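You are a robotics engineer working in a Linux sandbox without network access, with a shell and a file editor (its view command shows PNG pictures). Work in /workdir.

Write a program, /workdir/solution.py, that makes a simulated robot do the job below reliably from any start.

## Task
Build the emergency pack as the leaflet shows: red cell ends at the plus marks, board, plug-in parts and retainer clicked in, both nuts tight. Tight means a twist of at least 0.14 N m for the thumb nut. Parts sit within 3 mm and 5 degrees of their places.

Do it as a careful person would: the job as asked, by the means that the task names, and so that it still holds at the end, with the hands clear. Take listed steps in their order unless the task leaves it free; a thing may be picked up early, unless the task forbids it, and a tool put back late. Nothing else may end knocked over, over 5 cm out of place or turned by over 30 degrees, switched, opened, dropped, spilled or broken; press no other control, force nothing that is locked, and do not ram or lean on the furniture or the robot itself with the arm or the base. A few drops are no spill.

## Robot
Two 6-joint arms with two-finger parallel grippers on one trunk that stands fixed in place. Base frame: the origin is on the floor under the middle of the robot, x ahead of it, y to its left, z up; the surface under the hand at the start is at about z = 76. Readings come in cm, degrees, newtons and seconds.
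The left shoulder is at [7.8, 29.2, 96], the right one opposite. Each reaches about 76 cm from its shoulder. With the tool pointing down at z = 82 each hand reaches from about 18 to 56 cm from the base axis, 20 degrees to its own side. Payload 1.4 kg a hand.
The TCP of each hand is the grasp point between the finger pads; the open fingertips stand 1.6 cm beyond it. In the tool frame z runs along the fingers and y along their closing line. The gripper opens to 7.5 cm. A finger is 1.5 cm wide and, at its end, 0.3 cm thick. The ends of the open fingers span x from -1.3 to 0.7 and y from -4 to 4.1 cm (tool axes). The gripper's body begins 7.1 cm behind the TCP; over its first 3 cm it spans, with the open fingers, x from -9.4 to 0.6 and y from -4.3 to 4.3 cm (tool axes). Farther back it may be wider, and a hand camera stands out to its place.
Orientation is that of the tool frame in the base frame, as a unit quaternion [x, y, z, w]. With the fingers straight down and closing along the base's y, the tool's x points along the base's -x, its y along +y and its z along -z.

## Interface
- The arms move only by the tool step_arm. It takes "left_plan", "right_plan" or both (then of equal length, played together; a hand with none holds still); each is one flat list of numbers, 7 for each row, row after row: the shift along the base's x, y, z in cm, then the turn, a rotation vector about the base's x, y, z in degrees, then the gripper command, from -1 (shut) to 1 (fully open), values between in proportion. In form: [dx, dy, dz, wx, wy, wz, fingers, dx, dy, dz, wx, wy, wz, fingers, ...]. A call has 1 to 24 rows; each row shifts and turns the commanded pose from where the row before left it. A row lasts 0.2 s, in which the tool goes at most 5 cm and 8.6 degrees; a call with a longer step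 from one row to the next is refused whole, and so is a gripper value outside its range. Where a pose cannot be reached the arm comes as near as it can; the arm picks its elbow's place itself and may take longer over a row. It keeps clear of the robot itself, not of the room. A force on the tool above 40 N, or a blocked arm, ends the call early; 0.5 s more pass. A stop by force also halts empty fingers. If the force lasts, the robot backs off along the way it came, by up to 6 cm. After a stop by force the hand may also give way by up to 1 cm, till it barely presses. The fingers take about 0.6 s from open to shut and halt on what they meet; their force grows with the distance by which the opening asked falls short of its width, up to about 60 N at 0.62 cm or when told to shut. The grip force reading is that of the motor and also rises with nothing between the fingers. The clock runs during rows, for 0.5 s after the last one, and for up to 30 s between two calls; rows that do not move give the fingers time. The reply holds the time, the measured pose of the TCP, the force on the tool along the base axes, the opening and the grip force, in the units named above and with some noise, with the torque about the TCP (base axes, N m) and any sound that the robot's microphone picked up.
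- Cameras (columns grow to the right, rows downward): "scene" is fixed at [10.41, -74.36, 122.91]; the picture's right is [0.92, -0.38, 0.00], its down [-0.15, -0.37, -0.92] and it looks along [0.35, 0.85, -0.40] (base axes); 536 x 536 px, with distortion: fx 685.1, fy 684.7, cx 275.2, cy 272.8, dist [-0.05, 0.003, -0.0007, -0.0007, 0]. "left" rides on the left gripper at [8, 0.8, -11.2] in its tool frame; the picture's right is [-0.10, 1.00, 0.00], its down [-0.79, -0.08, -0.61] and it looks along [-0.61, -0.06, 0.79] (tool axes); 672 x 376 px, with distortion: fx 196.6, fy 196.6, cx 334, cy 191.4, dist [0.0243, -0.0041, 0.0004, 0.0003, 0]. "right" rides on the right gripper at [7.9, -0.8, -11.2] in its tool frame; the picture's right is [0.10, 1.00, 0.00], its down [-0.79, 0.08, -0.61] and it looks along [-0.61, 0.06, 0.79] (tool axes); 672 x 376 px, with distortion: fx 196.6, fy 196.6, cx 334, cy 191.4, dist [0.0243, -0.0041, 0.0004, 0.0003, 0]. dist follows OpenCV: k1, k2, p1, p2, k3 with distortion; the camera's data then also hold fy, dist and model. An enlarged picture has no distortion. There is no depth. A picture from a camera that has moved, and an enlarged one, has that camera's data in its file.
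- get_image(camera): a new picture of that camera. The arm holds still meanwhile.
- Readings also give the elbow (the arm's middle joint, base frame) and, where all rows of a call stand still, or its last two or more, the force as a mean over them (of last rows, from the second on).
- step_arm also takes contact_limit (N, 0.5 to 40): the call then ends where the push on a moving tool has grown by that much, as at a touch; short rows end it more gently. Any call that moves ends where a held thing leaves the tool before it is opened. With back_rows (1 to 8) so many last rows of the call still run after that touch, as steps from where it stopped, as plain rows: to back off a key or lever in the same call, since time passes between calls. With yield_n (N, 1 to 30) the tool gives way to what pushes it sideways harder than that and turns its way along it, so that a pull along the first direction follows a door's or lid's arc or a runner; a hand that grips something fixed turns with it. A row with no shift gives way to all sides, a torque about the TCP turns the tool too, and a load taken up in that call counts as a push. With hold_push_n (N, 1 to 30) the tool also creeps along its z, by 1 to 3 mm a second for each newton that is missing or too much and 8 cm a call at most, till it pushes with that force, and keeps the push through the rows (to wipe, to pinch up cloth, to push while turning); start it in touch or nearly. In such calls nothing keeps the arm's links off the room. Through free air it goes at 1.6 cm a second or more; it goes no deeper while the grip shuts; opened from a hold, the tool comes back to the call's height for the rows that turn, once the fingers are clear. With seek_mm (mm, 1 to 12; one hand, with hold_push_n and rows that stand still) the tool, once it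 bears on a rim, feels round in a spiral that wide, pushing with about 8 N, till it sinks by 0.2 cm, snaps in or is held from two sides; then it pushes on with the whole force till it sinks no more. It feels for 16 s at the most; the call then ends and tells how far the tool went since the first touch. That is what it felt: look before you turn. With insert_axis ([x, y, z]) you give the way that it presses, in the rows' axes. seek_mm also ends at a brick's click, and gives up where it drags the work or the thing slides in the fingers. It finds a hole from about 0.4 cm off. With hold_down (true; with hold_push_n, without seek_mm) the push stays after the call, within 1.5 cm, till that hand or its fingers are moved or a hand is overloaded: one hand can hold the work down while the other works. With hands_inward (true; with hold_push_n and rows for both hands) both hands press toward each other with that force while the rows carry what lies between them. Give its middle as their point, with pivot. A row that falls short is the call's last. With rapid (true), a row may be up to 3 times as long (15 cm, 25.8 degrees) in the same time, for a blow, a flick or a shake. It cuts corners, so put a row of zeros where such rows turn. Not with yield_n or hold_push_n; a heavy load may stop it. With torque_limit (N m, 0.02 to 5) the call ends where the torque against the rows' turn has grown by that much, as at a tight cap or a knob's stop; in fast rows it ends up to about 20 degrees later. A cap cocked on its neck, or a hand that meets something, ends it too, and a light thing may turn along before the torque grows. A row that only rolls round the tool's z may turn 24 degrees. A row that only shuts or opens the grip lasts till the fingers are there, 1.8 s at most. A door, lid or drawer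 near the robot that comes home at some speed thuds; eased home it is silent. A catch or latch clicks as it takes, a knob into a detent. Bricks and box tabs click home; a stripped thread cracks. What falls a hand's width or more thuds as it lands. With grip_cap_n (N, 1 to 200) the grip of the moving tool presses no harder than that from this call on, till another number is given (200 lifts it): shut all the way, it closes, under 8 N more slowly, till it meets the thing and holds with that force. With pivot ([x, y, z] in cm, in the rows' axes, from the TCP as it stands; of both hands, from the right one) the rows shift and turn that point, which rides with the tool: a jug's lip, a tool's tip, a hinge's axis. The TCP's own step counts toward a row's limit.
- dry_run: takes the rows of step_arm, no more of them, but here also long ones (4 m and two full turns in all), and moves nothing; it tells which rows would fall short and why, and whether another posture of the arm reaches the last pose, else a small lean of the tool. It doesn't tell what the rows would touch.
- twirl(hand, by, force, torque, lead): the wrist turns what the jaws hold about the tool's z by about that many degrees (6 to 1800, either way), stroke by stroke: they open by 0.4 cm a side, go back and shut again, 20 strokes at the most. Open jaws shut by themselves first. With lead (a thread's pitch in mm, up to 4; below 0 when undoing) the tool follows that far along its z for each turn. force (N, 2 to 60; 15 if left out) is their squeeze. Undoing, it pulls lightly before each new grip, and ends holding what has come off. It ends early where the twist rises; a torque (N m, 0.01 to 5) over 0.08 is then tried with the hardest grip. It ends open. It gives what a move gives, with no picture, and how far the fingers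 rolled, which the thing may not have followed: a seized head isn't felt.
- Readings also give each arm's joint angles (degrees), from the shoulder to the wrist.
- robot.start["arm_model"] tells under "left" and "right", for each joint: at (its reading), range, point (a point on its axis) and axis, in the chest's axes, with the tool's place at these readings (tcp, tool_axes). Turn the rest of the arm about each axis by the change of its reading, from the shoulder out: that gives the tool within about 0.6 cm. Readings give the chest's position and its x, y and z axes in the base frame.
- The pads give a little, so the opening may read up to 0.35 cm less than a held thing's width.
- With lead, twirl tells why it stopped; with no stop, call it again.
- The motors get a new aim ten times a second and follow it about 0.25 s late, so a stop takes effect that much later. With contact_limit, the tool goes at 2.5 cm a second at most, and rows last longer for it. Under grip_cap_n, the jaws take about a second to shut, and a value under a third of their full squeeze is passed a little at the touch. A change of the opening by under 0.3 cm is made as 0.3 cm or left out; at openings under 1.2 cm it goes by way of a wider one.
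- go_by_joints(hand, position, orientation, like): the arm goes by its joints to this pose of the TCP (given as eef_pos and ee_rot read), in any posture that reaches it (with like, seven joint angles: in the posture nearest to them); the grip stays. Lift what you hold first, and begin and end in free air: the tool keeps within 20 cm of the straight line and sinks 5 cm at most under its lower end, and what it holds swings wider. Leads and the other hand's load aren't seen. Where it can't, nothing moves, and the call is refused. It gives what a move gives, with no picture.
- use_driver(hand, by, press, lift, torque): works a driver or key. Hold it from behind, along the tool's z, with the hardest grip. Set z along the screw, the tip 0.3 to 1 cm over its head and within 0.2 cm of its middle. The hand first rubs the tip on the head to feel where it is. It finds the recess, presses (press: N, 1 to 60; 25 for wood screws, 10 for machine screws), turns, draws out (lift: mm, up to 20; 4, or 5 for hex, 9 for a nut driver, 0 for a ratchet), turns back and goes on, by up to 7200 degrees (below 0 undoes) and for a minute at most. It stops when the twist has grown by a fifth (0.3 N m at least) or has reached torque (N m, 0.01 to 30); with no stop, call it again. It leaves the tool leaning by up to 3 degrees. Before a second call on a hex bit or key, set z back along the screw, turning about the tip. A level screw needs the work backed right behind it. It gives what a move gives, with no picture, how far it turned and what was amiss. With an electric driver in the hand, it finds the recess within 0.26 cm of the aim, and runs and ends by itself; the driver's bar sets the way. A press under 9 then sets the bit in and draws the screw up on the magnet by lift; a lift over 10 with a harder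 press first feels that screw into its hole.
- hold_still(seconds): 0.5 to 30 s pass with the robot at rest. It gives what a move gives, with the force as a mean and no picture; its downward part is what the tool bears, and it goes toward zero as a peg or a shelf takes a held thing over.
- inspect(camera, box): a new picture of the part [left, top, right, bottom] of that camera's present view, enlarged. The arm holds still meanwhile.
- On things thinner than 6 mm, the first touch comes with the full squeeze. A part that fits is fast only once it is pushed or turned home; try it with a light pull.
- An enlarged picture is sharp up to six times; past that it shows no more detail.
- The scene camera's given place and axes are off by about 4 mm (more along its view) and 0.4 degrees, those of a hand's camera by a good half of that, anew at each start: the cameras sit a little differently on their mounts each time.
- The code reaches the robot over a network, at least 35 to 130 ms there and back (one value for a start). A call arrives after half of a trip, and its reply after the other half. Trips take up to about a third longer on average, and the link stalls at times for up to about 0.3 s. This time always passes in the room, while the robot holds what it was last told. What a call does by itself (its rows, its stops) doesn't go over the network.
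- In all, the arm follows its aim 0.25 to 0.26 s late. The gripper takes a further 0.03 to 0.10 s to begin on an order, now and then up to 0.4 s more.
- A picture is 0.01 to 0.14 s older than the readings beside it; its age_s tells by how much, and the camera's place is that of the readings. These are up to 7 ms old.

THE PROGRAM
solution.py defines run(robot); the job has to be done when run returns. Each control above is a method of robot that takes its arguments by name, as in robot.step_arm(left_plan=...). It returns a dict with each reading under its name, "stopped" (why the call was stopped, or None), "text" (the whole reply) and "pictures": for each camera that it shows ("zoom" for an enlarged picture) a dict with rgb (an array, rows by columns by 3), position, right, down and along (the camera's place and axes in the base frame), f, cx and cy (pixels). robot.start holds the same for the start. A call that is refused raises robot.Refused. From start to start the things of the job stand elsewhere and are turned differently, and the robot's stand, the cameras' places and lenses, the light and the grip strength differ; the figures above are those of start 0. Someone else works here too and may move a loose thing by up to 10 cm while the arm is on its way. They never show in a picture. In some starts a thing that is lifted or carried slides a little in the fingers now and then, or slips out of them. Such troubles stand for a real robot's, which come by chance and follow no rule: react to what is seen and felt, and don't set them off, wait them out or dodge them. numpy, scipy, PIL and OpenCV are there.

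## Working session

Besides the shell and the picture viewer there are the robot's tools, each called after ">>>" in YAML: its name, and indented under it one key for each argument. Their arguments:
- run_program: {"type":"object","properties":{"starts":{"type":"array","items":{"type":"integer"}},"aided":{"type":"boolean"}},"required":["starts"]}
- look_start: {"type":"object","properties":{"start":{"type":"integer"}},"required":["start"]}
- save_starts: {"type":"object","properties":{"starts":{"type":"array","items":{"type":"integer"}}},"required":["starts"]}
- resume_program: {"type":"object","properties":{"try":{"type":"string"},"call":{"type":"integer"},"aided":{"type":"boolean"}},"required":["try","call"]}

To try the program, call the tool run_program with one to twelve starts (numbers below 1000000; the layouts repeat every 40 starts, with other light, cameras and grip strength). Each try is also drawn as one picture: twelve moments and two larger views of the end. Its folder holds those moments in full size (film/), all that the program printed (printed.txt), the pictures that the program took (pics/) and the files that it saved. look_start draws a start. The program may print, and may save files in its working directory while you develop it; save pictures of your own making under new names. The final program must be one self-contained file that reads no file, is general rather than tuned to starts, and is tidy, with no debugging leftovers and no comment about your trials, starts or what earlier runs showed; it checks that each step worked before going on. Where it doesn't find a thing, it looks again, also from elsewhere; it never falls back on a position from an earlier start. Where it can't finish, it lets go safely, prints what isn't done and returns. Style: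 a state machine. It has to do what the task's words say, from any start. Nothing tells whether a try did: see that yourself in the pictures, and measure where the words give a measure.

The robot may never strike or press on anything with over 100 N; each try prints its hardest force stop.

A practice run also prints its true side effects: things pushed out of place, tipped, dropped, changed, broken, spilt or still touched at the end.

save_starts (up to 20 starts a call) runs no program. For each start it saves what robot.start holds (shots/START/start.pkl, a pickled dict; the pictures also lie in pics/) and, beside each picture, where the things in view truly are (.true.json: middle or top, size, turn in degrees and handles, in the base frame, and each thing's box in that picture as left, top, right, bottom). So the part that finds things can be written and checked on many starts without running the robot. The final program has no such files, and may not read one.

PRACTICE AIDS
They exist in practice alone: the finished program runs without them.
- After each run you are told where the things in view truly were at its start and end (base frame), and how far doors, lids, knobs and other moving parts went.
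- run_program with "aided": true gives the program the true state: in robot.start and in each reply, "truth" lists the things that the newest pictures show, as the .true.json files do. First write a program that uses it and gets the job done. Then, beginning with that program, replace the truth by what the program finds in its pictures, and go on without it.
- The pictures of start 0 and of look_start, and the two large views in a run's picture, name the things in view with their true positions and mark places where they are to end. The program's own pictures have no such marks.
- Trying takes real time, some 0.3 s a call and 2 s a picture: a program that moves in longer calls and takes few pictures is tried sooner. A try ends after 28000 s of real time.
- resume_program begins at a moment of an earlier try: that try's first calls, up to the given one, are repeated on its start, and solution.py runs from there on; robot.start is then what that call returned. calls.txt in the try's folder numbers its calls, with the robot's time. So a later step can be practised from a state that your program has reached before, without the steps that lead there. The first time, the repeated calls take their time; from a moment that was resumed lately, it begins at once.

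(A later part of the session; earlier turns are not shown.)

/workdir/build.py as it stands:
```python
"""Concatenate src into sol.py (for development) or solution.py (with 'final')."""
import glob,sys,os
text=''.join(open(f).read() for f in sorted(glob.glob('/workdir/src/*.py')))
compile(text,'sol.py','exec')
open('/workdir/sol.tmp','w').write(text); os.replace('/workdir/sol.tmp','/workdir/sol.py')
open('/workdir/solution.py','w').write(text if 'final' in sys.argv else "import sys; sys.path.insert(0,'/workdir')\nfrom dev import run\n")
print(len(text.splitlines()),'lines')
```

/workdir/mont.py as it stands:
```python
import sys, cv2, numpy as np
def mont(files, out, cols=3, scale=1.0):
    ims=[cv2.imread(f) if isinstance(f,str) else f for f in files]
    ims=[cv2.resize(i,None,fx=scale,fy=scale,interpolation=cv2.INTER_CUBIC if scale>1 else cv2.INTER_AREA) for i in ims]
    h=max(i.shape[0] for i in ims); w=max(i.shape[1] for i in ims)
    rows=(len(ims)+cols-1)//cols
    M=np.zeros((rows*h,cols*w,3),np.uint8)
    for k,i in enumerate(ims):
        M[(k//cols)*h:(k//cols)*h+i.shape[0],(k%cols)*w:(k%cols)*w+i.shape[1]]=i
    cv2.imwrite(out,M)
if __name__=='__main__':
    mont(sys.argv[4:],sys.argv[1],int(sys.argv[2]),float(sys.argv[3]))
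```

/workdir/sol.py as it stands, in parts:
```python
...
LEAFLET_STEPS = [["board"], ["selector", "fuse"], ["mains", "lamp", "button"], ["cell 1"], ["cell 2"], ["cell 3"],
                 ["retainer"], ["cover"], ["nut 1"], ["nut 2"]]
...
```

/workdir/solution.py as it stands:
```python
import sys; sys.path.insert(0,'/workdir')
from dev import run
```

```bash
cd /workdir && cat src/k_robot.py src/e_arm.py
```

```text
# ----------------------------------------------------------- moving and seeing

# For the left arm: where the tool goes to view the table, its heading and its lean. The right one mirrors them.
STATIONS = [(30, 32, 99, 0, -10), (33, 16, 98, -60, 5), (42, 12, 97, -25, 15), (44, 34, 97, 10, 15),
            (32, 46, 97, 50, -5)]
PARKING = (28, 45, 96, 0, 0)
SHUT = 0.3


def station(side, x, y, z, yaw, lean):
    return pose([x, -SIDE[side] * y, z], tool_down(-SIDE[side] * yaw, lean))


class Worker:
    """Both arms at the bench: getting about, and finding and measuring things."""

    def __init__(self, robot):
        self.arms = [Arm(robot, side) for side in SIDE]
        self.bench = Bench()
        self.calibration = Calibration({arm.side: arm.kinematics for arm in self.arms})
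        self.calibrated = False
        self.together = False    # whether both hands are at the pack; else one is parked while the other moves
        self.random = np.random.default_rng(0)

    def other(self, arm):
        return self.arms[arm is self.arms[0]]

    def free_arms(self):
        return [arm for arm in self.arms if arm.load is None]

    def travel(self, arm, goal, alone=True):
        """Take the tool to a pose by a way that is clear; tells whether there was one."""
        if alone and not self.together:
            self.park(self.other(arm))
        for route in itertools.islice(find_route(arm, self.bench.ground(layer=4.2), goal), 3):
            if arm.can_follow(arm.way(route + [arm.reading_for(goal)])):
                arm.arrive(goal, route)
                return True
        return False

    def park(self, arm):
        """Take a hand out of the other's way; with a load it stays low and well over the table."""
        goal = station(arm.side, *PARKING)
        if arm.load is not None:
            ground = self.bench.ground(layer=4.2)
            goal[:3, 3] = np.clip(goal[:3, 3], *(self.bench.table_corners + [[10, 10, TABLE_Z], [-10, -10, TABLE_Z]]))
            goal[2, 3] += 1.5 - ground.above(ground.wide, apply(goal, hand_points(arm)))
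        if np.linalg.norm(gap(arm.pose, goal)[0]) > 6 and not self.travel(arm, goal, alone=False):
            raise Trouble(f"the {arm.side} arm finds no way out")

    def seat_camera(self, arm):
        """Find how the hand's camera sits, from a picture of the fingers."""
        arm.grip = 1.5
        self.park(arm)
        for _ in range(4):
            arm.fingers(1.5)
            seat = find_seat(arm.look(apply(arm.pose, -0.7 * X), 3.3), arm.opening)
            if seat is not None:
                arm.kinematics.seat = seat
                return
            arm.line(shifted(arm.pose, [3, 2 * SIDE[arm.side], 0]))
        raise Trouble(f"the {arm.side} camera does not show its fingers")

    def survey(self, scatter=0.0):
        """Pictures of the whole table; `scatter` moves the stations about."""
        views = []
        for arm in self.free_arms():
            arm.grip, (width, height) = SHUT, arm.image_size
            for place in STATIONS:
                place = place + scatter * self.random.uniform(-1, 1, 5) * [3, 5, 1, 25, 10]
                if self.travel(arm, station(arm.side, *place)):
                    views += [arm.picture(box) for box in ([0, 0, width, height], [16, 0, width / 2 + 16, height / 2],
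                                                           [width / 2 - 16, 0, width - 16, height / 2])]
        for arm in self.arms:
            own = [view for view in views if view.posture[0] == arm.side]
            if arm.table_colour is None and own:
                arm.table_colour = table_colour(own)
            for view in own:
                view.table = arm.table_colour
        return views

    def find_marks(self, views):
        """Find the case and the cover, and with them a first calibration; tells whether both arms saw them."""
        for arm in self.arms:
            arm.kinematics.errors = Kinematics.USUAL.copy()
        self.calibration = Calibration({arm.side: arm.kinematics for arm in self.arms})
        for view in views:
            view.camera = self.calibration.camera(view.posture)
        found = [(name, view, fit) for view in views for name, fit in rough_sightings(view).items()]
        for name, least in MARKS.items():
            fits = [(view, fit) for kind, view, fit in found if kind == name and fit.support > least]
            groups = [[(view, fit) for view, fit in fits if alike(one.pose, fit.pose, 5, 20)] for _, one in fits]
            for view, fit in max(groups, key=lambda group: sum(fit.support - 0.4 for _, fit in group), default=[]):
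                self.calibration.add(view, name, fit)
        if len(self.calibration.marks) < len(MARKS):
            return False
        self.calibration.solve()
        for view in views:
            self.sight_marks(view)
        sides = [view.posture[0] for (view, _), miss in self.calibration.solve().items() if miss < 8]
        return all(sides.count(side) >= 3 for side in SIDE)

    def sight_marks(self, view):
        sighted = [self.calibration.sight(view, name) for name in self.calibration.marks]
        if any(sighted):
            self.calibration.solve()
        for name, T in self.calibration.marks.items():
            self.bench.things[name].move(T)
        return any(sighted)

    def calibrate(self, arm, wanted=7):
        """Look at the marks from the postures that tell the most about the arm's errors; tells which last showed."""
        calibration, good, shown = self.calibration, 0, {}
        weights = np.diag(1 / np.array([0.04, 0.04, 0.06, 0.3, 0.15, 0.1]))
        for attempt in range(2 * wanted):
            name = list(calibration.marks)[attempt % len(calibration.marks)]
            points = apply(calibration.marks[name], KINDS[name].hull[::7])
            tools, sights, costs = viewpoints(arm, self.bench.ground(), points, (22, 28, 35), 5.0)
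            gains = {}
            for k in self.random.permutation(np.flatnonzero((costs < costs.min(initial=NEVER) + 3.5)))[:80]:
                posture = arm.side, arm.kinematics.reading(tools[k], arm.play), arm.play
                J = weights @ calibration.slopes(posture, name, calibration.marks[name])
                gains[k] = np.linalg.slogdet(np.eye(6) + J @ calibration.covariance @ J.T)[1] - 0.3 * costs[k]
            if any(self.travel(arm, tools[k]) for k in sorted(gains, key=gains.get, reverse=True)[:4]):
                view = arm.look(apply(calibration.marks[name], KINDS[name].corners), 2.0)
                good += self.sight_marks(view)
                shown[name] = (view, name) in calibration.sightings
            if good == wanted:
                break
        return shown

    def view_of(self, points, margin, unlike=(), **options):
        """Go where some points can be seen well, if possible unlike in earlier views, and take a picture."""
        ground, choices = self.bench.ground(), []
        for arm in self.free_arms():
            tools, sights, costs = viewpoints(arm, ground, points, **options)
            for view in unlike:
                costs = costs + 5 * ramp(sights @ unit(points.mean(0) - view.camera[:3, 3]), 0.75, 0.95)
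            choices += [(costs[k], arm, tools[k]) for k in np.argsort(costs)[:12:3]]
        for _, arm, tool in sorted(choices, key=lambda choice: choice[0]):
            arm.grip = SHUT
            if self.travel(arm, tool):
                view = arm.look(points, margin)
                self.bench.screen(view, points, [])
                return view
        raise OutOfSight("no arm can look there")

    def examine(self, place, things):
        """Look closely at a place; gives whichever of these lost things lies there its pose."""
        kinds = {thing.kind.shaped(self.bench.assembly(thing)): thing for thing in reversed(things)}
        radius, floor = max(kind.radius for kind in kinds), float(self.bench.floor(things[0].kind, place))
        place = np.append(place[:2], floor + 0.8)
        views = [self.view_of(place + circle(0, 0, radius, 0, 8), 1.5)]
        guesses = [guess for kind in kinds
                   for guess in first_guesses(views[0], kind, place, floor, 2.0 + (radius > SMALL))]
        enough = 0.42 if things[0].name in FIXTURES else 0.58
        for least in (enough - 0.15, enough - 0.08, enough - 0.04):
            ranked = ranked_guesses(guesses)
            merit, best = ranked[0]
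            if merit < least:
                return None
            rivals = [score for score, guess in ranked
                      if guess.kind is not best.kind or best.kind.turn_between(guess.pose, best.pose) > 20]
            if len(views) > 1 and merit > enough + 0.1 and merit > max(rivals, default=0) + 0.04:
                break
            points = apply(best.pose, best.kind.hull)
            views.append(self.view_of(points, 1.2, unlike=views))
            guesses = [guess for score, guess in ranked[:6] if score > merit - 0.2]
            silhouettes = {kind: Silhouette(views[-1], kind, points.mean(0)) for kind in kinds}
            for guess in guesses:
                guess.refine(silhouettes[guess.kind], 0.7 if floor == TABLE_Z else 1.2)
            merit, best = ranked_guesses(guesses)[0]
            if merit < enough + 0.12 and things[0].name not in FIXTURES:
                guesses += best.tipped()
        merit, best = ranked_guesses(guesses)[0]
        middle = apply(best.pose, best.kind.centre)
        known = [thing.middle for thing in self.bench.placed() if 0.5 < thing.kind.radius / best.kind.radius < 2]
        if merit < enough or any(np.linalg.norm(other - middle) < 0.7 for other in known):
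            return None
        kinds[best.kind].move(self.bench.settled(best.kind, best.pose))
        return kinds[best.kind]

    def search(self, thing, tops, everywhere, near=None):
        """Look for a lost thing wherever these top views show its colour."""
        colour = PART_COLOURS.get(thing.kind.name)
        places = likely_places(tops, thing.kind, self.bench.open_ground(tops[0], thing.kind, everywhere))
        for place in (place for place in places if near is None or np.linalg.norm((place - near)[:2]) < 18):
            same = [other for other in self.bench.lost()
                    if other is not thing and colour and PART_COLOURS.get(other.kind.name) == colour]
            with contextlib.suppress(OutOfSight):
                if thing.pose is None:
                    self.examine(place, [thing] + same)

    def search_near(self, thing):
        """Look for a lost thing round the place where it last was."""
        views, points = [], circle(*thing.last[:2], 8 + thing.kind.radius, TABLE_Z + 1, 8)
        with contextlib.suppress(OutOfSight):
            if self.examine(thing.last, [thing]):
                return
            for _ in range(3):
                views.append(self.view_of(points, 5.0, unlike=views, distances=(29, 36, 45)))
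        if views:
            self.search(thing, self.bench.top_views(views), True, thing.last)


# -------------------------------------------------------------------- arms

class Trouble(Exception):
    """A step did not work out."""


class OutOfSight(Trouble):
    """No hand's camera can be brought to show a place."""


PLAY = np.array([0.1, 0.0, 0.0, 0.0, 0.08, 0.0])
RUN_UP = 6 * PLAY
FULL_OPENING = 7.5
FIRM, GENTLE = 200.0, 15.0   # caps on the grip (N): none for pushing and turning, and that for carrying small parts
SEATED = 0.35                # a part that is no higher than this above its seat has found it


class Kinematics:
    """What lies between an arm's readings and its true pose."""

    # Six each: the joints' offsets, their sag under load, the camera's seat, and the arm's (shift, tilt, reach).
    USUAL = np.array([0, 0, 0, 0, 0, 0, 0, 0.03, 0.08, 0.7, 0.3, 0, 0, 0, 0, 0, 0, 0, 0, 0, 0, 0, -0.4, 0.3])
    SPREAD = np.array([1, 1.5, 1.5, 2.5, 2.5, 4, 1e-3, 0.06, 0.12, 0.35, 0.7, 1e-3,
                       0.02, 0.04, 0.08, 0.2, 0.2, 0.2, 0.5, 0.4, 0.3, 0.4, 0.6, 0.25])

    def __init__(self, side):
        self.side, self.seat, self.errors = side, camera_mount(side), self.USUAL.copy()

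    @property
    def mount(self):
        return nudge(self.seat, self.errors[12:18])

    def outward(self, q):
        return rz(SIDE[self.side] * q[0])[:, 0]

    def base(self, q):
        """How the whole arm is displaced in a posture."""
        at = pose(arm_base(self.side))
        return nudge(at, np.append(self.errors[18:23], 0)) @ shifted(inv(at), self.errors[23] * self.outward(q))

    def drift(self, q, play):
        return self.errors[:6] + self.errors[6:12] * gravity_torques(self.side, q) - play

    def tool(self, q, play):
        return self.base(q) @ forward(self.side, q + self.drift(q, play))

    def reading(self, T, play):
        """The joint readings at which the tool truly has pose T."""
        q = inverse(self.side, shifted(T, 0.1 * (arm_base(self.side) - T[:3, 3])))
        for _ in range(3):
            q = inverse(self.side, inv(self.base(q)) @ T) - self.drift(q, play)
        return q


class Arm:
    """One arm with its hand and camera. Poses given to it and by it are true ones."""

    def __init__(self, robot, side):
        self.robot, self.side = robot, side
        self.kinematics = Kinematics(side)
        self.q, self.play = None, np.zeros(6)
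        self.clicks = 0          # how many it has heard
        self.note(robot.start)
        self.grip = self.opening
        self.cap = FIRM
        self.load = None         # the thing in the hand
        self.load_width = 0.0
        self.table_colour = None
        lens = robot.start["pictures"][side]
        self.focus, self.image_centre = float(lens["f"]), np.array([lens["cx"], lens["cy"]], float)
        self.image_size = np.array(lens["rgb"].shape[1::-1], float)

    def note(self, reply):
        self.read = pose(reply[self.side + "_eef_pos"], Rotation.from_quat(reply[self.side + "_ee_rot"]).as_matrix())
        q, coarse = inverse(self.side, self.read), np.delete(reply[self.side + "_joint angles"], 2)
        q = q if np.abs(q - coarse).max() < 1 else coarse
        if self.q is not None:
            self.play = np.clip(self.play + q - self.q, -PLAY, PLAY)
        self.q = q
        self.opening = reply[self.side + "_opening"]
        self.force = np.array(reply.get(self.side + "_mean force", reply[self.side + "_force"]))
        self.twist = reply[self.side + "_ft_torque"][2]
        self.clicks += any(sound in reply.get("text", "") for sound in ("heard: snap", "heard: click"))
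        return reply

    def call(self, control, **arguments):
        try:
            return getattr(self.robot, control)(**arguments)
        except self.robot.Refused as refusal:
            raise Trouble(f"the robot refused: {refusal}") from refusal

    @property
    def pose(self):
        return self.kinematics.tool(self.q, self.play)

    @property
    def camera(self):
        return self.pose @ self.kinematics.mount

    @property
    def command(self):
        return float(np.clip(2 * self.grip / FULL_OPENING - 1, -1, 1))

    def reading_for(self, T):
        q = self.kinematics.reading(T, self.play)
        if np.isnan(q).any():
            raise Trouble("a pose lies out of reach")
        change = q - self.q
        return q + np.where(np.abs(change) > 0.3 * PLAY, np.sign(change) * PLAY - self.play, 0)

    def rows(self, rows, **options):
        """Play rows of shift and turn with the present grip."""
        for first in range(0, len(rows), 24):
            plan = [float(v) for row in rows[first:first + 24] for v in (*row, self.command)]
            reply = self.note(self.call("step_arm", **{self.side + "_plan": plan}, **options))
            if reply["stopped"]:
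                raise Trouble(f"the {self.side} arm was {reply['stopped']}")

    def way(self, angles, step=4.0, turn=8.0):
        """The poses, at most `step` and `turn` apart, on the way through these joint readings."""
        poses, q = [self.read], self.q
        for goal in angles:
            probes = [forward(self.side, q + (goal - q) * f) for f in np.linspace(0, 1, 9)]
            lengths = np.linalg.norm([gap(a, b) for a, b in zip(probes, probes[1:])], axis=2)
            count = max(1, math.ceil(8 * (lengths / [step, turn]).max()))
            poses += [forward(self.side, q + (goal - q) * k / count) for k in range(1, count + 1)]
            q = goal
        return poses

    def can_follow(self, poses):
        """Whether the robot expects to get through these poses."""
        poses = [poses[k] for k in np.linspace(0, len(poses) - 1, min(len(poses), 25)).round().astype(int)]
        plan = [float(v) for a, b in zip(poses, poses[1:]) for v in (*np.concatenate(gap(a, b)), self.command)]
        try:
            reply = self.robot.dry_run(**{self.side + "_plan": plan})
        except self.robot.Refused:
            return False
        return not any("fall short" in key for key in reply)

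    def follow(self, poses):
        self.rows([np.concatenate(gap(a, b)) for a, b in zip(poses, poses[1:])])

    def line(self, T, step=1.5, turn=6.0):
        """Go straight to a pose."""
        shift, twist = gap(self.read, forward(self.side, self.reading_for(T)))
        count = max(1, math.ceil(np.linalg.norm(shift) / step), math.ceil(np.linalg.norm(twist) / turn))
        self.rows([np.append(shift, twist) / count] * count)

    def arrive(self, T, route):
        """Go by some joint readings to a pose, at last slowly and always from the side that settles the play."""
        self.follow(self.way(route + [self.reading_for(T) - RUN_UP], *((4.0, 8.0) if self.load is None else (3.0, 6.0))))
        if np.linalg.norm(gap(self.pose, T)[0]) > 2.5:
            raise Trouble(f"the {self.side} arm did not get there")
        self.line(T, 0.2, 0.3)

    def shift(self, by):
        self.rows([np.append(by, np.zeros(3))])

    def settle(self, T, within=0.05, tries=5):
        """Go straight to a pose and take up what the soft joints leave over."""
        for _ in range(tries):
            shift, twist = gap(self.pose, T)
            if np.linalg.norm(shift) > 0.4 or np.linalg.norm(twist) > 8 * within:
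                self.line(T)
            elif np.linalg.norm(shift * [1, 1, 0.3]) > within:
                self.shift(0.6 * shift)

    def descend(self, T, step=0.25, force=4.0):
        """Go down to a pose step by step; tells whether something stopped the hand with this force."""
        free, lag, push = self.force[2], 0.0, 0.0
        while self.pose[2, 3] > T[2, 3] + 0.06 and not (lag > 0.2 and push > force or lag > 4):
            left = T[:3, 3] - self.pose[:3, 3]
            move = np.append(0.5 * left[:2] * (push < 3), max(left[2], -step))
            self.shift(move)
            lag += self.pose[2, 3] - T[2, 3] + left[2] - move[2]
            push = self.force[2] - free
        stopped = lag > 0.2 and push > force or lag > 4
        give = max(lag, 0.2) / max(push, 4)
        for _ in range(4):
            if self.force[2] - free > 3 and lag > 0.15:
                self.shift(Z * give * (self.force[2] - free - 1))
        return stopped

    def push(self, z, entry, most):
        """Push down for the tool to get to height z, gently while above `entry`; it ends at a click."""
        free, clicks = self.force[2], self.clicks
        for _ in range(50):
            left, force = self.pose[2, 3] - z, self.force[2] - free
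            if self.clicks > clicks or force > np.interp(left, [SEATED, entry], [most, min(most, 8)]) or left < -0.7:
                break
            self.shift(-Z * (0.25 if force > 12 else 0.15))
        return self.force[2] - free

    def ease(self, force):
        """Take back a push of this force."""
        free = self.force[2] - force
        for _ in range(8):
            if self.force[2] - free > 2.5:
                self.shift(Z * (self.force[2] - free) / 25)

    def fingers(self, opening, cap=FIRM):
        options = {} if cap == self.cap else {"grip_cap_n": cap}
        self.grip, self.cap = opening, cap
        self.rows([np.zeros(6)], **options)

    def rest(self, seconds=0.5):
        return self.note(self.call("hold_still", seconds=seconds))

    def picture(self, box):
        """An enlarged picture of a part of the hand camera's view."""
        reply = self.call("inspect", camera=self.side, box=[int(round(v)) for v in box])
        view = View(reply["pictures"]["zoom"], self.camera)
        view.posture, view.table, view.own_screens = (self.side, self.q, self.play), self.table_colour, 2
        tool = inv(self.kinematics.mount)
        view.screens = [(fingers_shape(self.opening), tool, 0.08), (GRIPPER_BODY, tool, 0.2)]
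        return view

    def look(self, points, margin=0.5, most=6.0):
        """A picture, enlarged as far as it still shows these points."""
        seen = apply(inv(self.camera), np.reshape(points, (-1, 3)))
        depth = np.maximum(seen[:, 2:], 3.0)
        pixels, pad = seen[:, :2] / depth * self.focus + self.image_centre, margin / depth * self.focus
        low, high = np.clip([(pixels - pad).min(0), (pixels + pad).max(0)], 0, self.image_size)
        size = self.image_size * np.clip(((high - low) / self.image_size).max(), 1 / most, 1)
        corner = np.clip((low + high - size) / 2, 0, self.image_size - size)
        return self.picture([*corner, *(corner + size)])
```

```bash
cd /workdir && sed -n 60,140p hooks.py; cat tr.sh lg.sh; ls tmp | head -50; ls runs | tail -20; df -h /workdir | tail -1; nproc
```

```text
@wrap_method(Fitter,'hover')
def _(f,self,arm,tool,*a):
    if arm.load: log('  hover',arm.side,tool[:3,3],'lean/y',tilt(tool),'q',inverse(arm.side,tool).round())
    return f(self,arm,tool,*a)
TRACE=[None]
@wrap_method(Arm,'shift')
def _(f,self,by):
    c=self.clicks; f(self,by)
    if TRACE[0] is not None: TRACE[0].append((self.pose[2,3],self.force[2],self.clicks-c))
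def traced(tag,z0,f,arm,*a,**k):
    TRACE[0]=[]; f0=arm.force[2]
    try: out=f(*a,**k); return out
    finally: log('   '+tag,' '.join(f'{z-z0:.2f}:{F-f0:.0f}'+'*'*c for z,F,c in TRACE[0])); TRACE[0]=None
@wrap_method(Arm,'push')
def _(f,self,z,*a): return traced('push',z,f,self,self,z,*a)
@wrap_method(Arm,'descend')
def _(f,self,T,*a,**k): return traced('descend',T[2,3],f,self,self,T,*a,**k)
@wrap_method(Fitter,'enter')
def _(f,self,arm,aim):
    out=f(self,arm,aim); log(f'   entered {out:.2f}'); return out
@wrap_method(Job,'step')
def _(f,self):
    n=len(self.troubles); f(self)
    for t in self.troubles[n:]: log('  TROUBLE',t)
    if self.worker.calibrated: self.worker.calibration.sightings={}
_fe=sol.fit_edges
def _fit(shape,T,views,*a,**k):
    fit=_fe(shape,T,views,*a,**k)
    if shape is STUD: n=draw(views[0],[(STUD,fit.pose)],'stud'); log(f'    {n} stud s{fit.support:.2f} n{fit.count}',(inv(T)@fit.pose)[:3,3])
    return fit
sol.fit_edges=_fit
@wrap_method(Fitter,'find_stud')
def _(f,self,arm):
    f(self,arm); nut=arm.load; log('   stud at',nut.home[:3,3])
_sp=sol.find_spin
def _spin(shape,T,view):
    U=_sp(shape,T,view); log('      spin',round(rotvec(inv(T)@U)[2],1),'up %.2f'%U[2,2],'yaw',round(heading(U[:,0]),1)); return U
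sol.find_spin=_spin
@wrap_method(Fitter,'stroke')
def _(f,self,arm,nut,twists):
    n=len(twists); out=f(self,arm,nut,twists); r=ROBOT[0]; s=''
    if r.truth: t=min(r.truth['nut'][-2:],key=lambda t:np.linalg.norm(t['centre']-nut.home[:3,3])); s=f"true z {t['centre'][2]} yaw {t['yaw']}"
    log('  stroke',np.array(twists[n:]),'base',np.median(twists).round(2),out,s); return out
@wrap_method(Fitter,'start_thread')
def _(f,self,arm,nut):
    out=f(self,arm,nut); log('  caught',out); return out
#!/bin/bash
# compact story of runs: tr.sh 030
for d in runs/$1_start${2:-*}; do echo "== $d $(tail -1 $d/log.txt)"; awk '/^\[/{s=$1" "$4" "$5" "$6} /TROUBLE/{sub(/  TROUBLE/,""); print "  " s ":" $0}' $d/log.txt | cut -c1-150 | uniq -f1 | head -${3:-14}; done
#!/bin/bash
# lg.sh run from to [width]: the log between two call numbers, compact
awk -v a=$2 -v b=$3 '/^\[/{n=substr($1,2)+0} n>=a&&n<=b' runs/$1/log.txt | grep -v "grip_cap_n\|held err\|| stops so far: [0-9]*$" | sed -E 's/ cpu=[0-9]+//; s/ sw-?[0-9.]+//; s/dry: row [0-9, ]+\(/dry: (/; s/ +/ /g' | cut -c1-${4:-130} | uniq -w 30
b1.py
b2.py
c1.py
c2.py
c3.py
cal.pkl
cal12.pkl
case.pkl
case2.pkl
e.py
h.py
j1.py
j2.py
k.py
k1.py
k2.py
k3.py
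k4.py
k5.py
kin.pkl
kin0.pkl
m.jpg
n1.py
n2.py
n3.py
n4.py
n5.py
n6.py
n7.py
p1.py
s1.py
s2.py
s3.py
s4.py
s5.py
s6.py
s7.py
s8.py
t1.py
t2.py
t3.py
t4.py
t5.py
t6.py
t7.py
t8.py
t9.py
tops.bak
tops.pkl
026_start0
027_start0
028_start0
029_start0
030_start1
030_start16
030_start2
030_start3
030_start4
030_start5
030_start7
030_start9
031_start1
031_start42
031_start46
031_start48
031_start5
031_start50
031_start51
031_start9
/dev/vda        252G   12G   70G  15% /
2
```

```bash
cd /workdir && cat > tmp/hn.py <<'EOF'
sol.LEAFLET_STEPS[:] = [["cover"],["nut 1"],["nut 2"]]
EOF
echo "{'limit':6000,'hook':'/workdir/tmp/hn.py'}" > cfg.txt && python3 build.py
```

```text
2918 lines
```

>>> run_program:
  starts: [50,5,42]
  aided: true

```text
start 50: the program ran to its end; ended at 1299 s after 1002 calls; force stops 0; side effects: none; picture: runs/032_start50/film.png
truly, at the start (base frame, cm): pack case middle [55.0, 2.4, 78.5], turned -79.0 degrees; battery cell middle [43.5, -21.4, 77.3], turned 1.0 degrees; battery cell middle [45.2, -37.7, 76.7], turned 104.0 degrees; battery cell middle [49.3, -31.0, 76.7], turned -30.0 degrees; pack cover middle [37.0, 0.6, 77.3], turned -55.0 degrees; control board middle [58.9, -21.1, 77.0], turned 91.0 degrees; fuse carrier middle [65.2, 7.7, 76.5], turned -165.0 degrees; current selector middle [37.0, 16.5, 76.6], turned 155.0 degrees; test button middle [47.0, 46.0, 76.5], turned -76.0 degrees; lamp terminal middle [66.1, 20.9, 76.5], turned 60.0 degrees; mains terminal middle [49.0, 35.4, 77.1], turned -97.0 degrees; cell retainer middle [47.1, 24.8, 77.5], turned 32.0 degrees; thumb nut middle [31.2, -23.9, 76.6], turned 64.0 degrees; thumb nut middle [35.9, -38.1, 76.6], turned -83.0 degrees; kitting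 block middle [52.4, 28.6, 76.6], turned -89.0 degrees; cell rest middle [40.7, -23.0, 76.8], turned -90.0 degrees
truly, at the end (base frame, cm): pack case middle [34.0, -3.5, 78.5], turned -94.0 degrees; battery cell middle [43.5, -21.4, 77.3], turned 1.0 degrees; battery cell middle [45.2, -37.7, 76.7], turned 104.0 degrees; battery cell middle [49.3, -31.0, 76.7], turned -30.0 degrees; pack cover middle [34.0, -3.5, 78.7], turned -94.0 degrees; control board middle [58.9, -21.1, 77.0], turned 91.0 degrees; fuse carrier middle [65.2, 7.7, 76.5], turned -165.0 degrees; current selector middle [37.0, 16.5, 76.6], turned 155.0 degrees; test button middle [47.0, 46.0, 76.5], turned -76.0 degrees; lamp terminal middle [66.1, 20.9, 76.5], turned 60.0 degrees; mains terminal middle [49.0, 35.4, 77.1], turned -97.0 degrees; cell retainer middle [47.1, 24.8, 77.5], turned 32.0 degrees; thumb nut middle [34.8, 9.2, 80.6], turned -41.0 degrees; thumb nut middle [33.1, -16.2, 80.6], turned 122.0 degrees; cell rest middle [40.7, -23.0, 76.8], turned -90.0 degrees; kitting block middle [52.4, 28.6, 76.6], turned -89.0 degrees
The pack is built.

start 5: the program ran to its end; ended at 1203 s after 923 calls; force stops 0; side effects: none; picture: runs/032_start5/film.png
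truly, at the start (base frame, cm): pack case middle [48.5, 2.2, 78.5], turned -86.0 degrees; battery cell middle [47.7, -17.9, 77.5], turned -92.0 degrees; battery cell middle [47.5, -22.0, 77.5], turned -92.0 degrees; battery cell middle [37.7, -33.7, 76.7], turned 81.0 degrees; pack cover middle [34.9, 7.6, 77.3], turned -109.0 degrees; control board middle [69.3, -15.4, 77.0], turned -142.0 degrees; fuse carrier middle [57.6, 24.2, 76.5], turned 89.0 degrees; current selector middle [50.2, 20.6, 76.6], turned -123.0 degrees; test button middle [45.5, 41.6, 77.1], turned 141.0 degrees; lamp terminal middle [32.5, 37.1, 76.5], turned 158.0 degrees; mains terminal middle [63.0, -1.4, 76.5], turned -152.0 degrees; cell retainer middle [45.5, 29.0, 77.4], turned -33.0 degrees; thumb nut middle [34.8, -13.9, 76.6], turned -166.0 degrees; thumb nut middle [35.6, -27.6, 76.6], turned 109.0 degrees; cell rest middle [47.5, -22.0, 76.8], turned -92.0 degrees
truly, at the end (base frame, cm): pack case middle [45.5, 3.5, 78.5], turned -114.0 degrees; battery cell middle [47.7, -17.9, 77.5], turned -92.0 degrees; battery cell middle [47.5, -22.0, 77.5], turned -92.0 degrees; battery cell middle [37.7, -33.7, 76.7], turned 81.0 degrees; pack cover middle [45.6, 3.3, 78.7], turned -114.0 degrees; control board middle [69.3, -15.4, 77.0], turned -142.0 degrees; fuse carrier middle [57.6, 24.2, 76.5], turned 89.0 degrees; current selector middle [50.2, 20.6, 76.6], turned -123.0 degrees; test button middle [45.5, 41.6, 77.1], turned 141.0 degrees; lamp terminal middle [32.5, 37.1, 76.5], turned 158.0 degrees; mains terminal middle [63.0, -1.4, 76.5], turned -152.0 degrees; cell retainer middle [45.5, 29.0, 77.4], turned -33.0 degrees; thumb nut middle [50.7, 15.0, 80.6], turned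 129.0 degrees; thumb nut middle [40.3, -8.1, 80.6], turned -62.0 degrees; kitting block middle [51.1, 40.7, 76.6], turned -94.0 degrees; cell rest middle [47.5, -22.0, 76.8], turned -92.0 degrees
The pack is built.

start 42: the program ran to its end; ended at 1255 s after 991 calls; force stops 0; side effects: none; picture: runs/032_start42/film.png
truly, at the start (base frame, cm): pack case middle [60.5, -6.7, 78.5], turned 65.0 degrees; battery cell middle [58.6, -27.6, 76.7], turned -166.0 degrees; battery cell middle [51.0, -35.0, 77.5], turned -90.0 degrees; battery cell middle [51.0, -38.9, 77.5], turned -90.0 degrees; pack cover middle [45.4, -9.7, 77.3], turned -98.0 degrees; control board middle [68.3, -38.3, 77.0], turned 117.0 degrees; fuse carrier middle [39.6, 11.1, 76.5], turned -18.0 degrees; current selector middle [68.5, 10.9, 76.6], turned -132.0 degrees; test button middle [72.9, 28.0, 76.5], turned -86.0 degrees; lamp terminal middle [41.2, 26.3, 76.5], turned 123.0 degrees; mains terminal middle [42.6, 15.7, 76.5], turned -7.0 degrees; cell retainer middle [48.1, 27.1, 77.5], turned -169.0 degrees; thumb nut middle [36.8, -8.0, 76.6], turned 147.0 degrees; thumb nut middle [37.2, -25.6, 76.6], turned -74.0 degrees; cell rest middle [51.0, -35.0, 76.8], turned -90.0 degrees; kitting block middle [53.9, 21.8, 76.6], turned -93.0 degrees
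truly, at the end (base frame, cm): pack case middle [44.9, -11.3, 78.5], turned 96.0 degrees; battery cell middle [58.6, -27.6, 76.7], turned -166.0 degrees; battery cell middle [51.0, -35.0, 77.5], turned -90.0 degrees; battery cell middle [51.0, -38.9, 77.5], turned -90.0 degrees; pack cover middle [44.9, -11.2, 78.7], turned 96.0 degrees; control board middle [68.3, -38.3, 77.0], turned 117.0 degrees; fuse carrier middle [39.6, 11.1, 76.5], turned -18.0 degrees; current selector middle [68.5, 10.9, 76.6], turned -132.0 degrees; test button middle [72.9, 28.0, 76.5], turned -86.0 degrees; lamp terminal middle [41.2, 26.3, 76.5], turned 123.0 degrees; mains terminal middle [42.6, 15.7, 76.5], turned -7.0 degrees; cell retainer middle [48.1, 27.1, 77.5], turned -169.0 degrees; thumb nut middle [43.6, 1.4, 80.6], turned 86.0 degrees; thumb nut middle [46.1, -23.9, 80.6], turned 103.0 degrees; cell rest middle [51.0, -35.0, 76.8], turned -90.0 degrees; kitting block middle [53.9, 21.8, 76.6], turned -93.0 degrees
The pack is built.
```

```bash
cd /workdir && ./tr.sh 032 && for s in 50 5 42; do echo == $s; grep -E "^\[.*(STEADY|THREAD|CHECK|INSERT)|caught|stud |stroke|entered" runs/032_start$s/log.txt | cut -c1-140 | awk '/stroke/{n++; if(n%4!=1 && $0!~/True/) next} {print}' | head -60; done
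```

```text
== runs/032_start42 END calls 991 t=1255 cpu=147 real=1800
  [894] SCREW nut 2: the case is not where it was
== runs/032_start5 END calls 923 t=1203 cpu=146 real=1774
  [282] CARRY case : the left arm was stopped in row 5 (left hand): the held thing left the tool; the commanded pose is now the measured one
  [563] SCREW nut 1: the case is not where it was
== runs/032_start50 END calls 1002 t=1299 cpu=160 real=1893
  [396] INSERT cover : a pose lies out of reach
  [844] SCREW nut 2: the case is not where it was
== 50
[367] t=483 cpu=98 INSERT cover
   entered 0.47
[396] t=510 cpu=99 INSERT cover
[439] t=561 cpu=103 INSERT cover
   entered 0.10
[465] t=584 cpu=104 CHECK cover
[486] t=615 cpu=113 STEADY nut 1
[501] t=629 cpu=114 INSERT nut 1
    57 stud s0.91 n14 [-0.09 -0.06  0.  ]
    60 stud s0.64 n7 [ 0.01 -0.02  0.  ]
   stud at [ 31.7  -17.12  79.98]
   entered 0.42
[528] t=656 cpu=117 THREAD nut 1
  caught True
  stroke [0.01 0.06 0.05] base 0.05 False true z 81.0 yaw -17.0
  stroke [0.05 0.04 0.07] base 0.05 False true z 80.9 yaw -15.0
  stroke [0.03 0.05 0.07] base 0.05 False true z 80.7 yaw -16.0
  stroke [0.28 0.41] base 0.05 True true z 80.6 yaw 126.0
[680] t=883 cpu=130 CHECK nut 1
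[736] t=949 cpu=137 STEADY nut 2
[752] t=963 cpu=138 INSERT nut 2
    88 stud s0.55 n13 [ 0.01 -0.01 -0.  ]
    91 stud s0.86 n6 [-0.04 -0.05  0.  ]
   stud at [32.16  7.74 80.01]
   entered 0.50
[779] t=989 cpu=140 THREAD nut 2
  caught True
  stroke [0.1  0.06 0.01] base 0.04 False true z 80.9 yaw 18.0
[867] t=1120 cpu=151 STEADY nut 2
  stroke [-0.02  0.    0.03] base 0.04 False true z 80.8 yaw 23.0
  stroke [0.06 0.15 0.14 0.19 0.19] base 0.04 False true z 80.6 yaw 24.0
  stroke [0.28 0.23 0.32] base 0.04 True true z 80.6 yaw -41.0
[992] t=1285 cpu=160 CHECK nut 2
== 5
[374] t=468 cpu=94 INSERT cover
   entered 0.02
[400] t=491 cpu=95 CHECK cover
[423] t=522 cpu=103 STEADY nut 1
[442] t=539 cpu=104 INSERT nut 1
    53 stud s0.92 n16 [ 0.01 -0.05 -0.  ]
    56 stud s0.77 n11 [-0.    0.04 -0.  ]
   stud at [37.58 -7.41 79.83]
   entered 0.57
[467] t=564 cpu=106 THREAD nut 1
  caught True
  stroke [0.06 0.02 0.05] base 0.05 False true z 81.0 yaw 177.0
  stroke [0.05 0.02 0.05] base 0.05 False true z 80.9 yaw 175.0
[585] t=748 cpu=121 STEADY nut 1
  stroke [0.07 0.06 0.  ] base 0.05 False true z 80.7 yaw 175.0
  stroke [0.27 0.24 0.36] base 0.05 True true z 80.6 yaw -56.0
[678] t=866 cpu=127 CHECK nut 1
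[703] t=905 cpu=131 STEADY nut 2
[722] t=921 cpu=132 INSERT nut 2
    86 stud s0.67 n17 [-0.1 -0.1 -0. ]
    89 stud s0.45 n7 [-0.   -0.04  0.  ]
   stud at [47.13 15.32 79.76]
   entered 0.65
[749] t=948 cpu=133 THREAD nut 2
  caught True
  stroke [0.03 0.06 0.05] base 0.05 False true z 80.9 yaw -122.0
  stroke [0.03 0.01 0.04] base 0.05 False true z 80.8 yaw -120.0
  stroke [0.05 0.13 0.18] base 0.05 False true z 80.6 yaw -121.0
  stroke [0.19 0.17 0.2  0.27 0.41] base 0.05 True true z 80.6 yaw 129.0
[913] t=1185 cpu=145 CHECK nut 2
== 42
[449] t=538 cpu=97 INSERT cover
   entered 0.21
[474] t=560 cpu=97 CHECK cover
[500] t=600 cpu=106 STEADY nut 1
[517] t=615 cpu=106 INSERT nut 1
    53 stud s0.76 n16 [-0.05  0.04 -0.  ]
    56 stud s0.65 n15 [-0.01  0.04 -0.  ]
   stud at [40.82  1.98 79.88]
   entered 0.59
[545] t=642 cpu=108 THREAD nut 1
  caught True
  stroke [0.12 0.09 0.05] base 0.09 False true z 81.0 yaw -23.0
  stroke [0.05 0.02 0.04] base 0.05 False true z 80.9 yaw -22.0
  stroke [-0.01  0.03  0.02] base 0.04 False true z 80.7 yaw -23.0
  stroke [0.21 0.23 0.25 0.4 ] base 0.05 True true z 80.6 yaw 88.0
[704] t=876 cpu=121 CHECK nut 1
[728] t=905 cpu=124 STEADY nut 2
[745] t=921 cpu=125 INSERT nut 2
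    81 stud s0.24 n16 [ 0.02 -0.08  0.  ]
    84 stud s0.18 n17 [-0.06 -0.04 -0.  ]
   stud at [ 46.32 -22.38  79.81]
   entered 0.61
[772] t=948 cpu=126 THREAD nut 2
  caught True
  stroke [0.07 0.09 0.06] base 0.05 False true z 80.9 yaw 171.0
  stroke [0.07 0.09 0.07] base 0.05 False true z 80.8 yaw 171.0
[916] t=1165 cpu=143 STEADY nut 2
  stroke [0.1  0.13 0.28] base 0.05 False true z 80.6 yaw -170.0
  stroke [0.18 0.25 0.28 0.41] base 0.06 True true z 80.6 yaw 103.0
[981] t=1240 cpu=147 CHECK nut 2
```

```bash
cd /workdir && ./lg.sh 032_start50 832 867 160; echo; ./lg.sh 032_start5 553 585 160; echo; ./lg.sh 032_start42 884 916 160; echo; ./lg.sh 032_start50 367 439 200
```

```text
[832] t=1068 SCREW nut 2
 98 case s0.62 n214 moved [-0.16 0.07 -0.31] [-0.2 -0. -1. ]
 stroke [0. 0.04 0.07] base 0.04 False true z 80.9 yaw -158.0
[844] t=1086 SCREW nut 2
 99 case s0.35 n234 moved [ 0.2 -0.22 0.09] [-1.2 3.6 2.5]
 TROUBLE the case is not where it was
[849] t=1093 RECOVER nut 2
[853] t=1099 CHOOSE nut 2
[853] t=1099 LOCATE nut 2
 examine [32.78 -4.26 78.5 ] ['case']
 view 100 case 0.83 s0.83 a0.41 d0 | case 0.63 s0.63 a0.41 d180 | case 0.53 s0.53 a0.51 d10 | case 0.38 s0.38 a0.49 d178
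 view 101 case 0.84 s0.85 a0.08 d0
 found case [32.77 -4.09 78.47] up [0. 0. 1.] yaw x/y -90 0 err [-0.53 0.01 -0.03] (true yaw -91.0 tilt 0)
[867] t=1120 LOCATE nut 2
[867] t=1120 CHOOSE nut 2
[867] t=1120 STEADY nut 2
 102 case s0.69 n399 moved [0.26 0.09 0.14] [-0.2 -0.2 -0.2]
 push 0.71:1 0.52:1 0.37:2 0.20:5 0.19:6 0.12:10 0.09:14

[563] t=710 SCREW nut 1
 67 case s0.39 n278 moved [ 0.34 -0.17 -0.07] [ 1. -0.3 0.9]
 TROUBLE the case is not where it was
[567] t=717 RECOVER nut 1
[571] t=723 CHOOSE nut 1
[571] t=723 LOCATE nut 1
 examine [42.68 3.88 78.47] ['case']
 view 68 case 0.86 s0.86 a0.25 d0 | case 0.61 s0.61 a0.26 d180 | case 0.29 s0.29 a0.35 d4 | case 0.28 s0.28 a0.17 d18
 view 69 case 0.83 s0.81 a0.47 d0
 found case [42.71 3.77 78.47] up [-0. -0. 1.] yaw x/y -108 -18 err [-0.99 0.27 -0.03] (true yaw -109.0 tilt 0)
[585] t=748 LOCATE nut 1
[585] t=748 CHOOSE nut 1
[585] t=748 STEADY nut 1
 70 case s0.88 n259 moved [-0.05 -0.04 0. ] [ 0.1 0.4 -0.2]
 push 0.69:-0 0.60:0 0.44:1 0.32:0 0.28:2 0.23:3 0.17:6 0.14:10 0.10:11 0.08:14

[894] t=1130 SCREW nut 2
 97 case s0.47 n202 moved [-0.37 -0.08 -0.03] [0.1 3.2 1.2]
 TROUBLE the case is not where it was
[898] t=1136 RECOVER nut 2
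[902] t=1143 CHOOSE nut 2
[902] t=1143 LOCATE nut 2
 examine [ 45.63 -10.17 78.35] ['case']
 view 98 case 0.99 s0.99 a0.20 d0 | case 0.88 s0.88 a0.28 d0 | case 0.68 s0.68 a0.20 d180 | case 0.34 s0.34 a0.28 d178
 view 99 case 0.89 s0.78 a-0.02 d0 | case 0.80 s0.71 a-0.13 d0
 found case [ 44.44 -11. 78.73] up [0. 0.02 1. ] yaw x/y 96 -174 err [-0.36 -0.2 0.23] (true yaw 96.0 tilt 0)
[916] t=1165 LOCATE nut 2
[916] t=1165 CHOOSE nut 2
[916] t=1165 STEADY nut 2
 100 case s0.64 n368 moved [-0.01 -0.06 0.12] [-0.2 1.1 0.1]
 push 0.76:-1 0.62:-0 0.41:-1 0.28:-0 0.22:1 0.17:2 0.12:3 0.09:6 0.05:8 0.02:9 -0.03:10 -0.06:12

[367] t=483 INSERT cover
 39 held_cover s0.94 n98 moved [-0.02 0.01 0.31] [-0.5 -3.5 0. ]
 40 case s0.71 n170 moved [-0.07 0.04 0.05] [ 0.1 -0. 0.2]
 descend 2.08:1 1.67:-0 1.85:1 1.69:1 1.49:1 1.22:2 1.14:1 1.05:1 0.77:1 0.57:2 0.45:2 0.43:4 0.40:1 0.37:4 0.49:3 0.77:1
 entered 0.47
[393] t=506 CARRY cover
 hover left [38.57 -7.29 79.51] lean/y (9, 0) q [ 53. nan nan nan 94. -37.]
[396] t=510 INSERT cover
 41 held_cover s0.91 n98 moved [ 0.01 0. -0.01] [0.1 0.1 0. ]
 42 case s0.55 n217 moved [ 0.18 -0.55 -0. ] [-0.1 -0.1 -0.2]
 TROUBLE a pose lies out of reach
[399] t=512 RECOVER cover
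[402] t=516 CHOOSE cover
[402] t=516 CARRY cover
 hover left [50.11 3.63 78.21] lean/y (9, 150) q [23. 69. 44. 67. 81. 83.]
[406] t=526 SET_DOWN cover
 43 held_cover s0.96 n98 moved [-0. -0. 0.02] [-0.1 0.1 0. ]
 descend 1.11:0 0.75:-1 0.61:1 0.59:2 0.49:6 0.55:2
[421] t=540 CHOOSE cover
[421] t=540 PICK cover
 pick left cover [47.88 0.11 77.3 ] width 5.80 lean/y (0, 150) q [30. 67. 46. 67. 90. 90.]
 44 cover s0.99 n154 moved [-0.04 -0.06 -0.05] [0.1 0.2 0. ]
 descend 2.06:-0 1.57:1 1.01:0 0.54:0 0.01:-0
 45 held_cover s0.99 n113 moved [0. 0.02 0. ] [-0.5 -0.2 -0.2]
 -> True opening 5.75
[435] t=553 CARRY cover
 hover left [38.68 -3.61 79.57] lean/y (0, 0) q [ 49. 63. 52. 66. 90. -41.]
[439] t=561 INSERT cover
 46 held_cover s0.98 n111 moved [-0. 0.01 0.02] [-0.4 0.4 -0. ]
 47 case s0.83 n257 moved [ 0.1 -0.78 0.05] [-0. -0.1 -0.2]
 descend 1.84:0 1.74:1 1.62:0 1.53:2 1.45:2 1.27:1 1.13:2 0.92:1 0.76:2 0.68:1 0.49:1 0.37:2 0.33:4 0.27:6 0.40:1
 entered 0.10
```

```bash
cd /workdir && python3 mont.py tmp/m.jpg 3 0.8 runs/032_start50/dbg/09[789]_*.jpg runs/032_start5/dbg/06[567]_*.jpg runs/032_start42/dbg/09[567]_*.jpg
```

```text
(no output)
```

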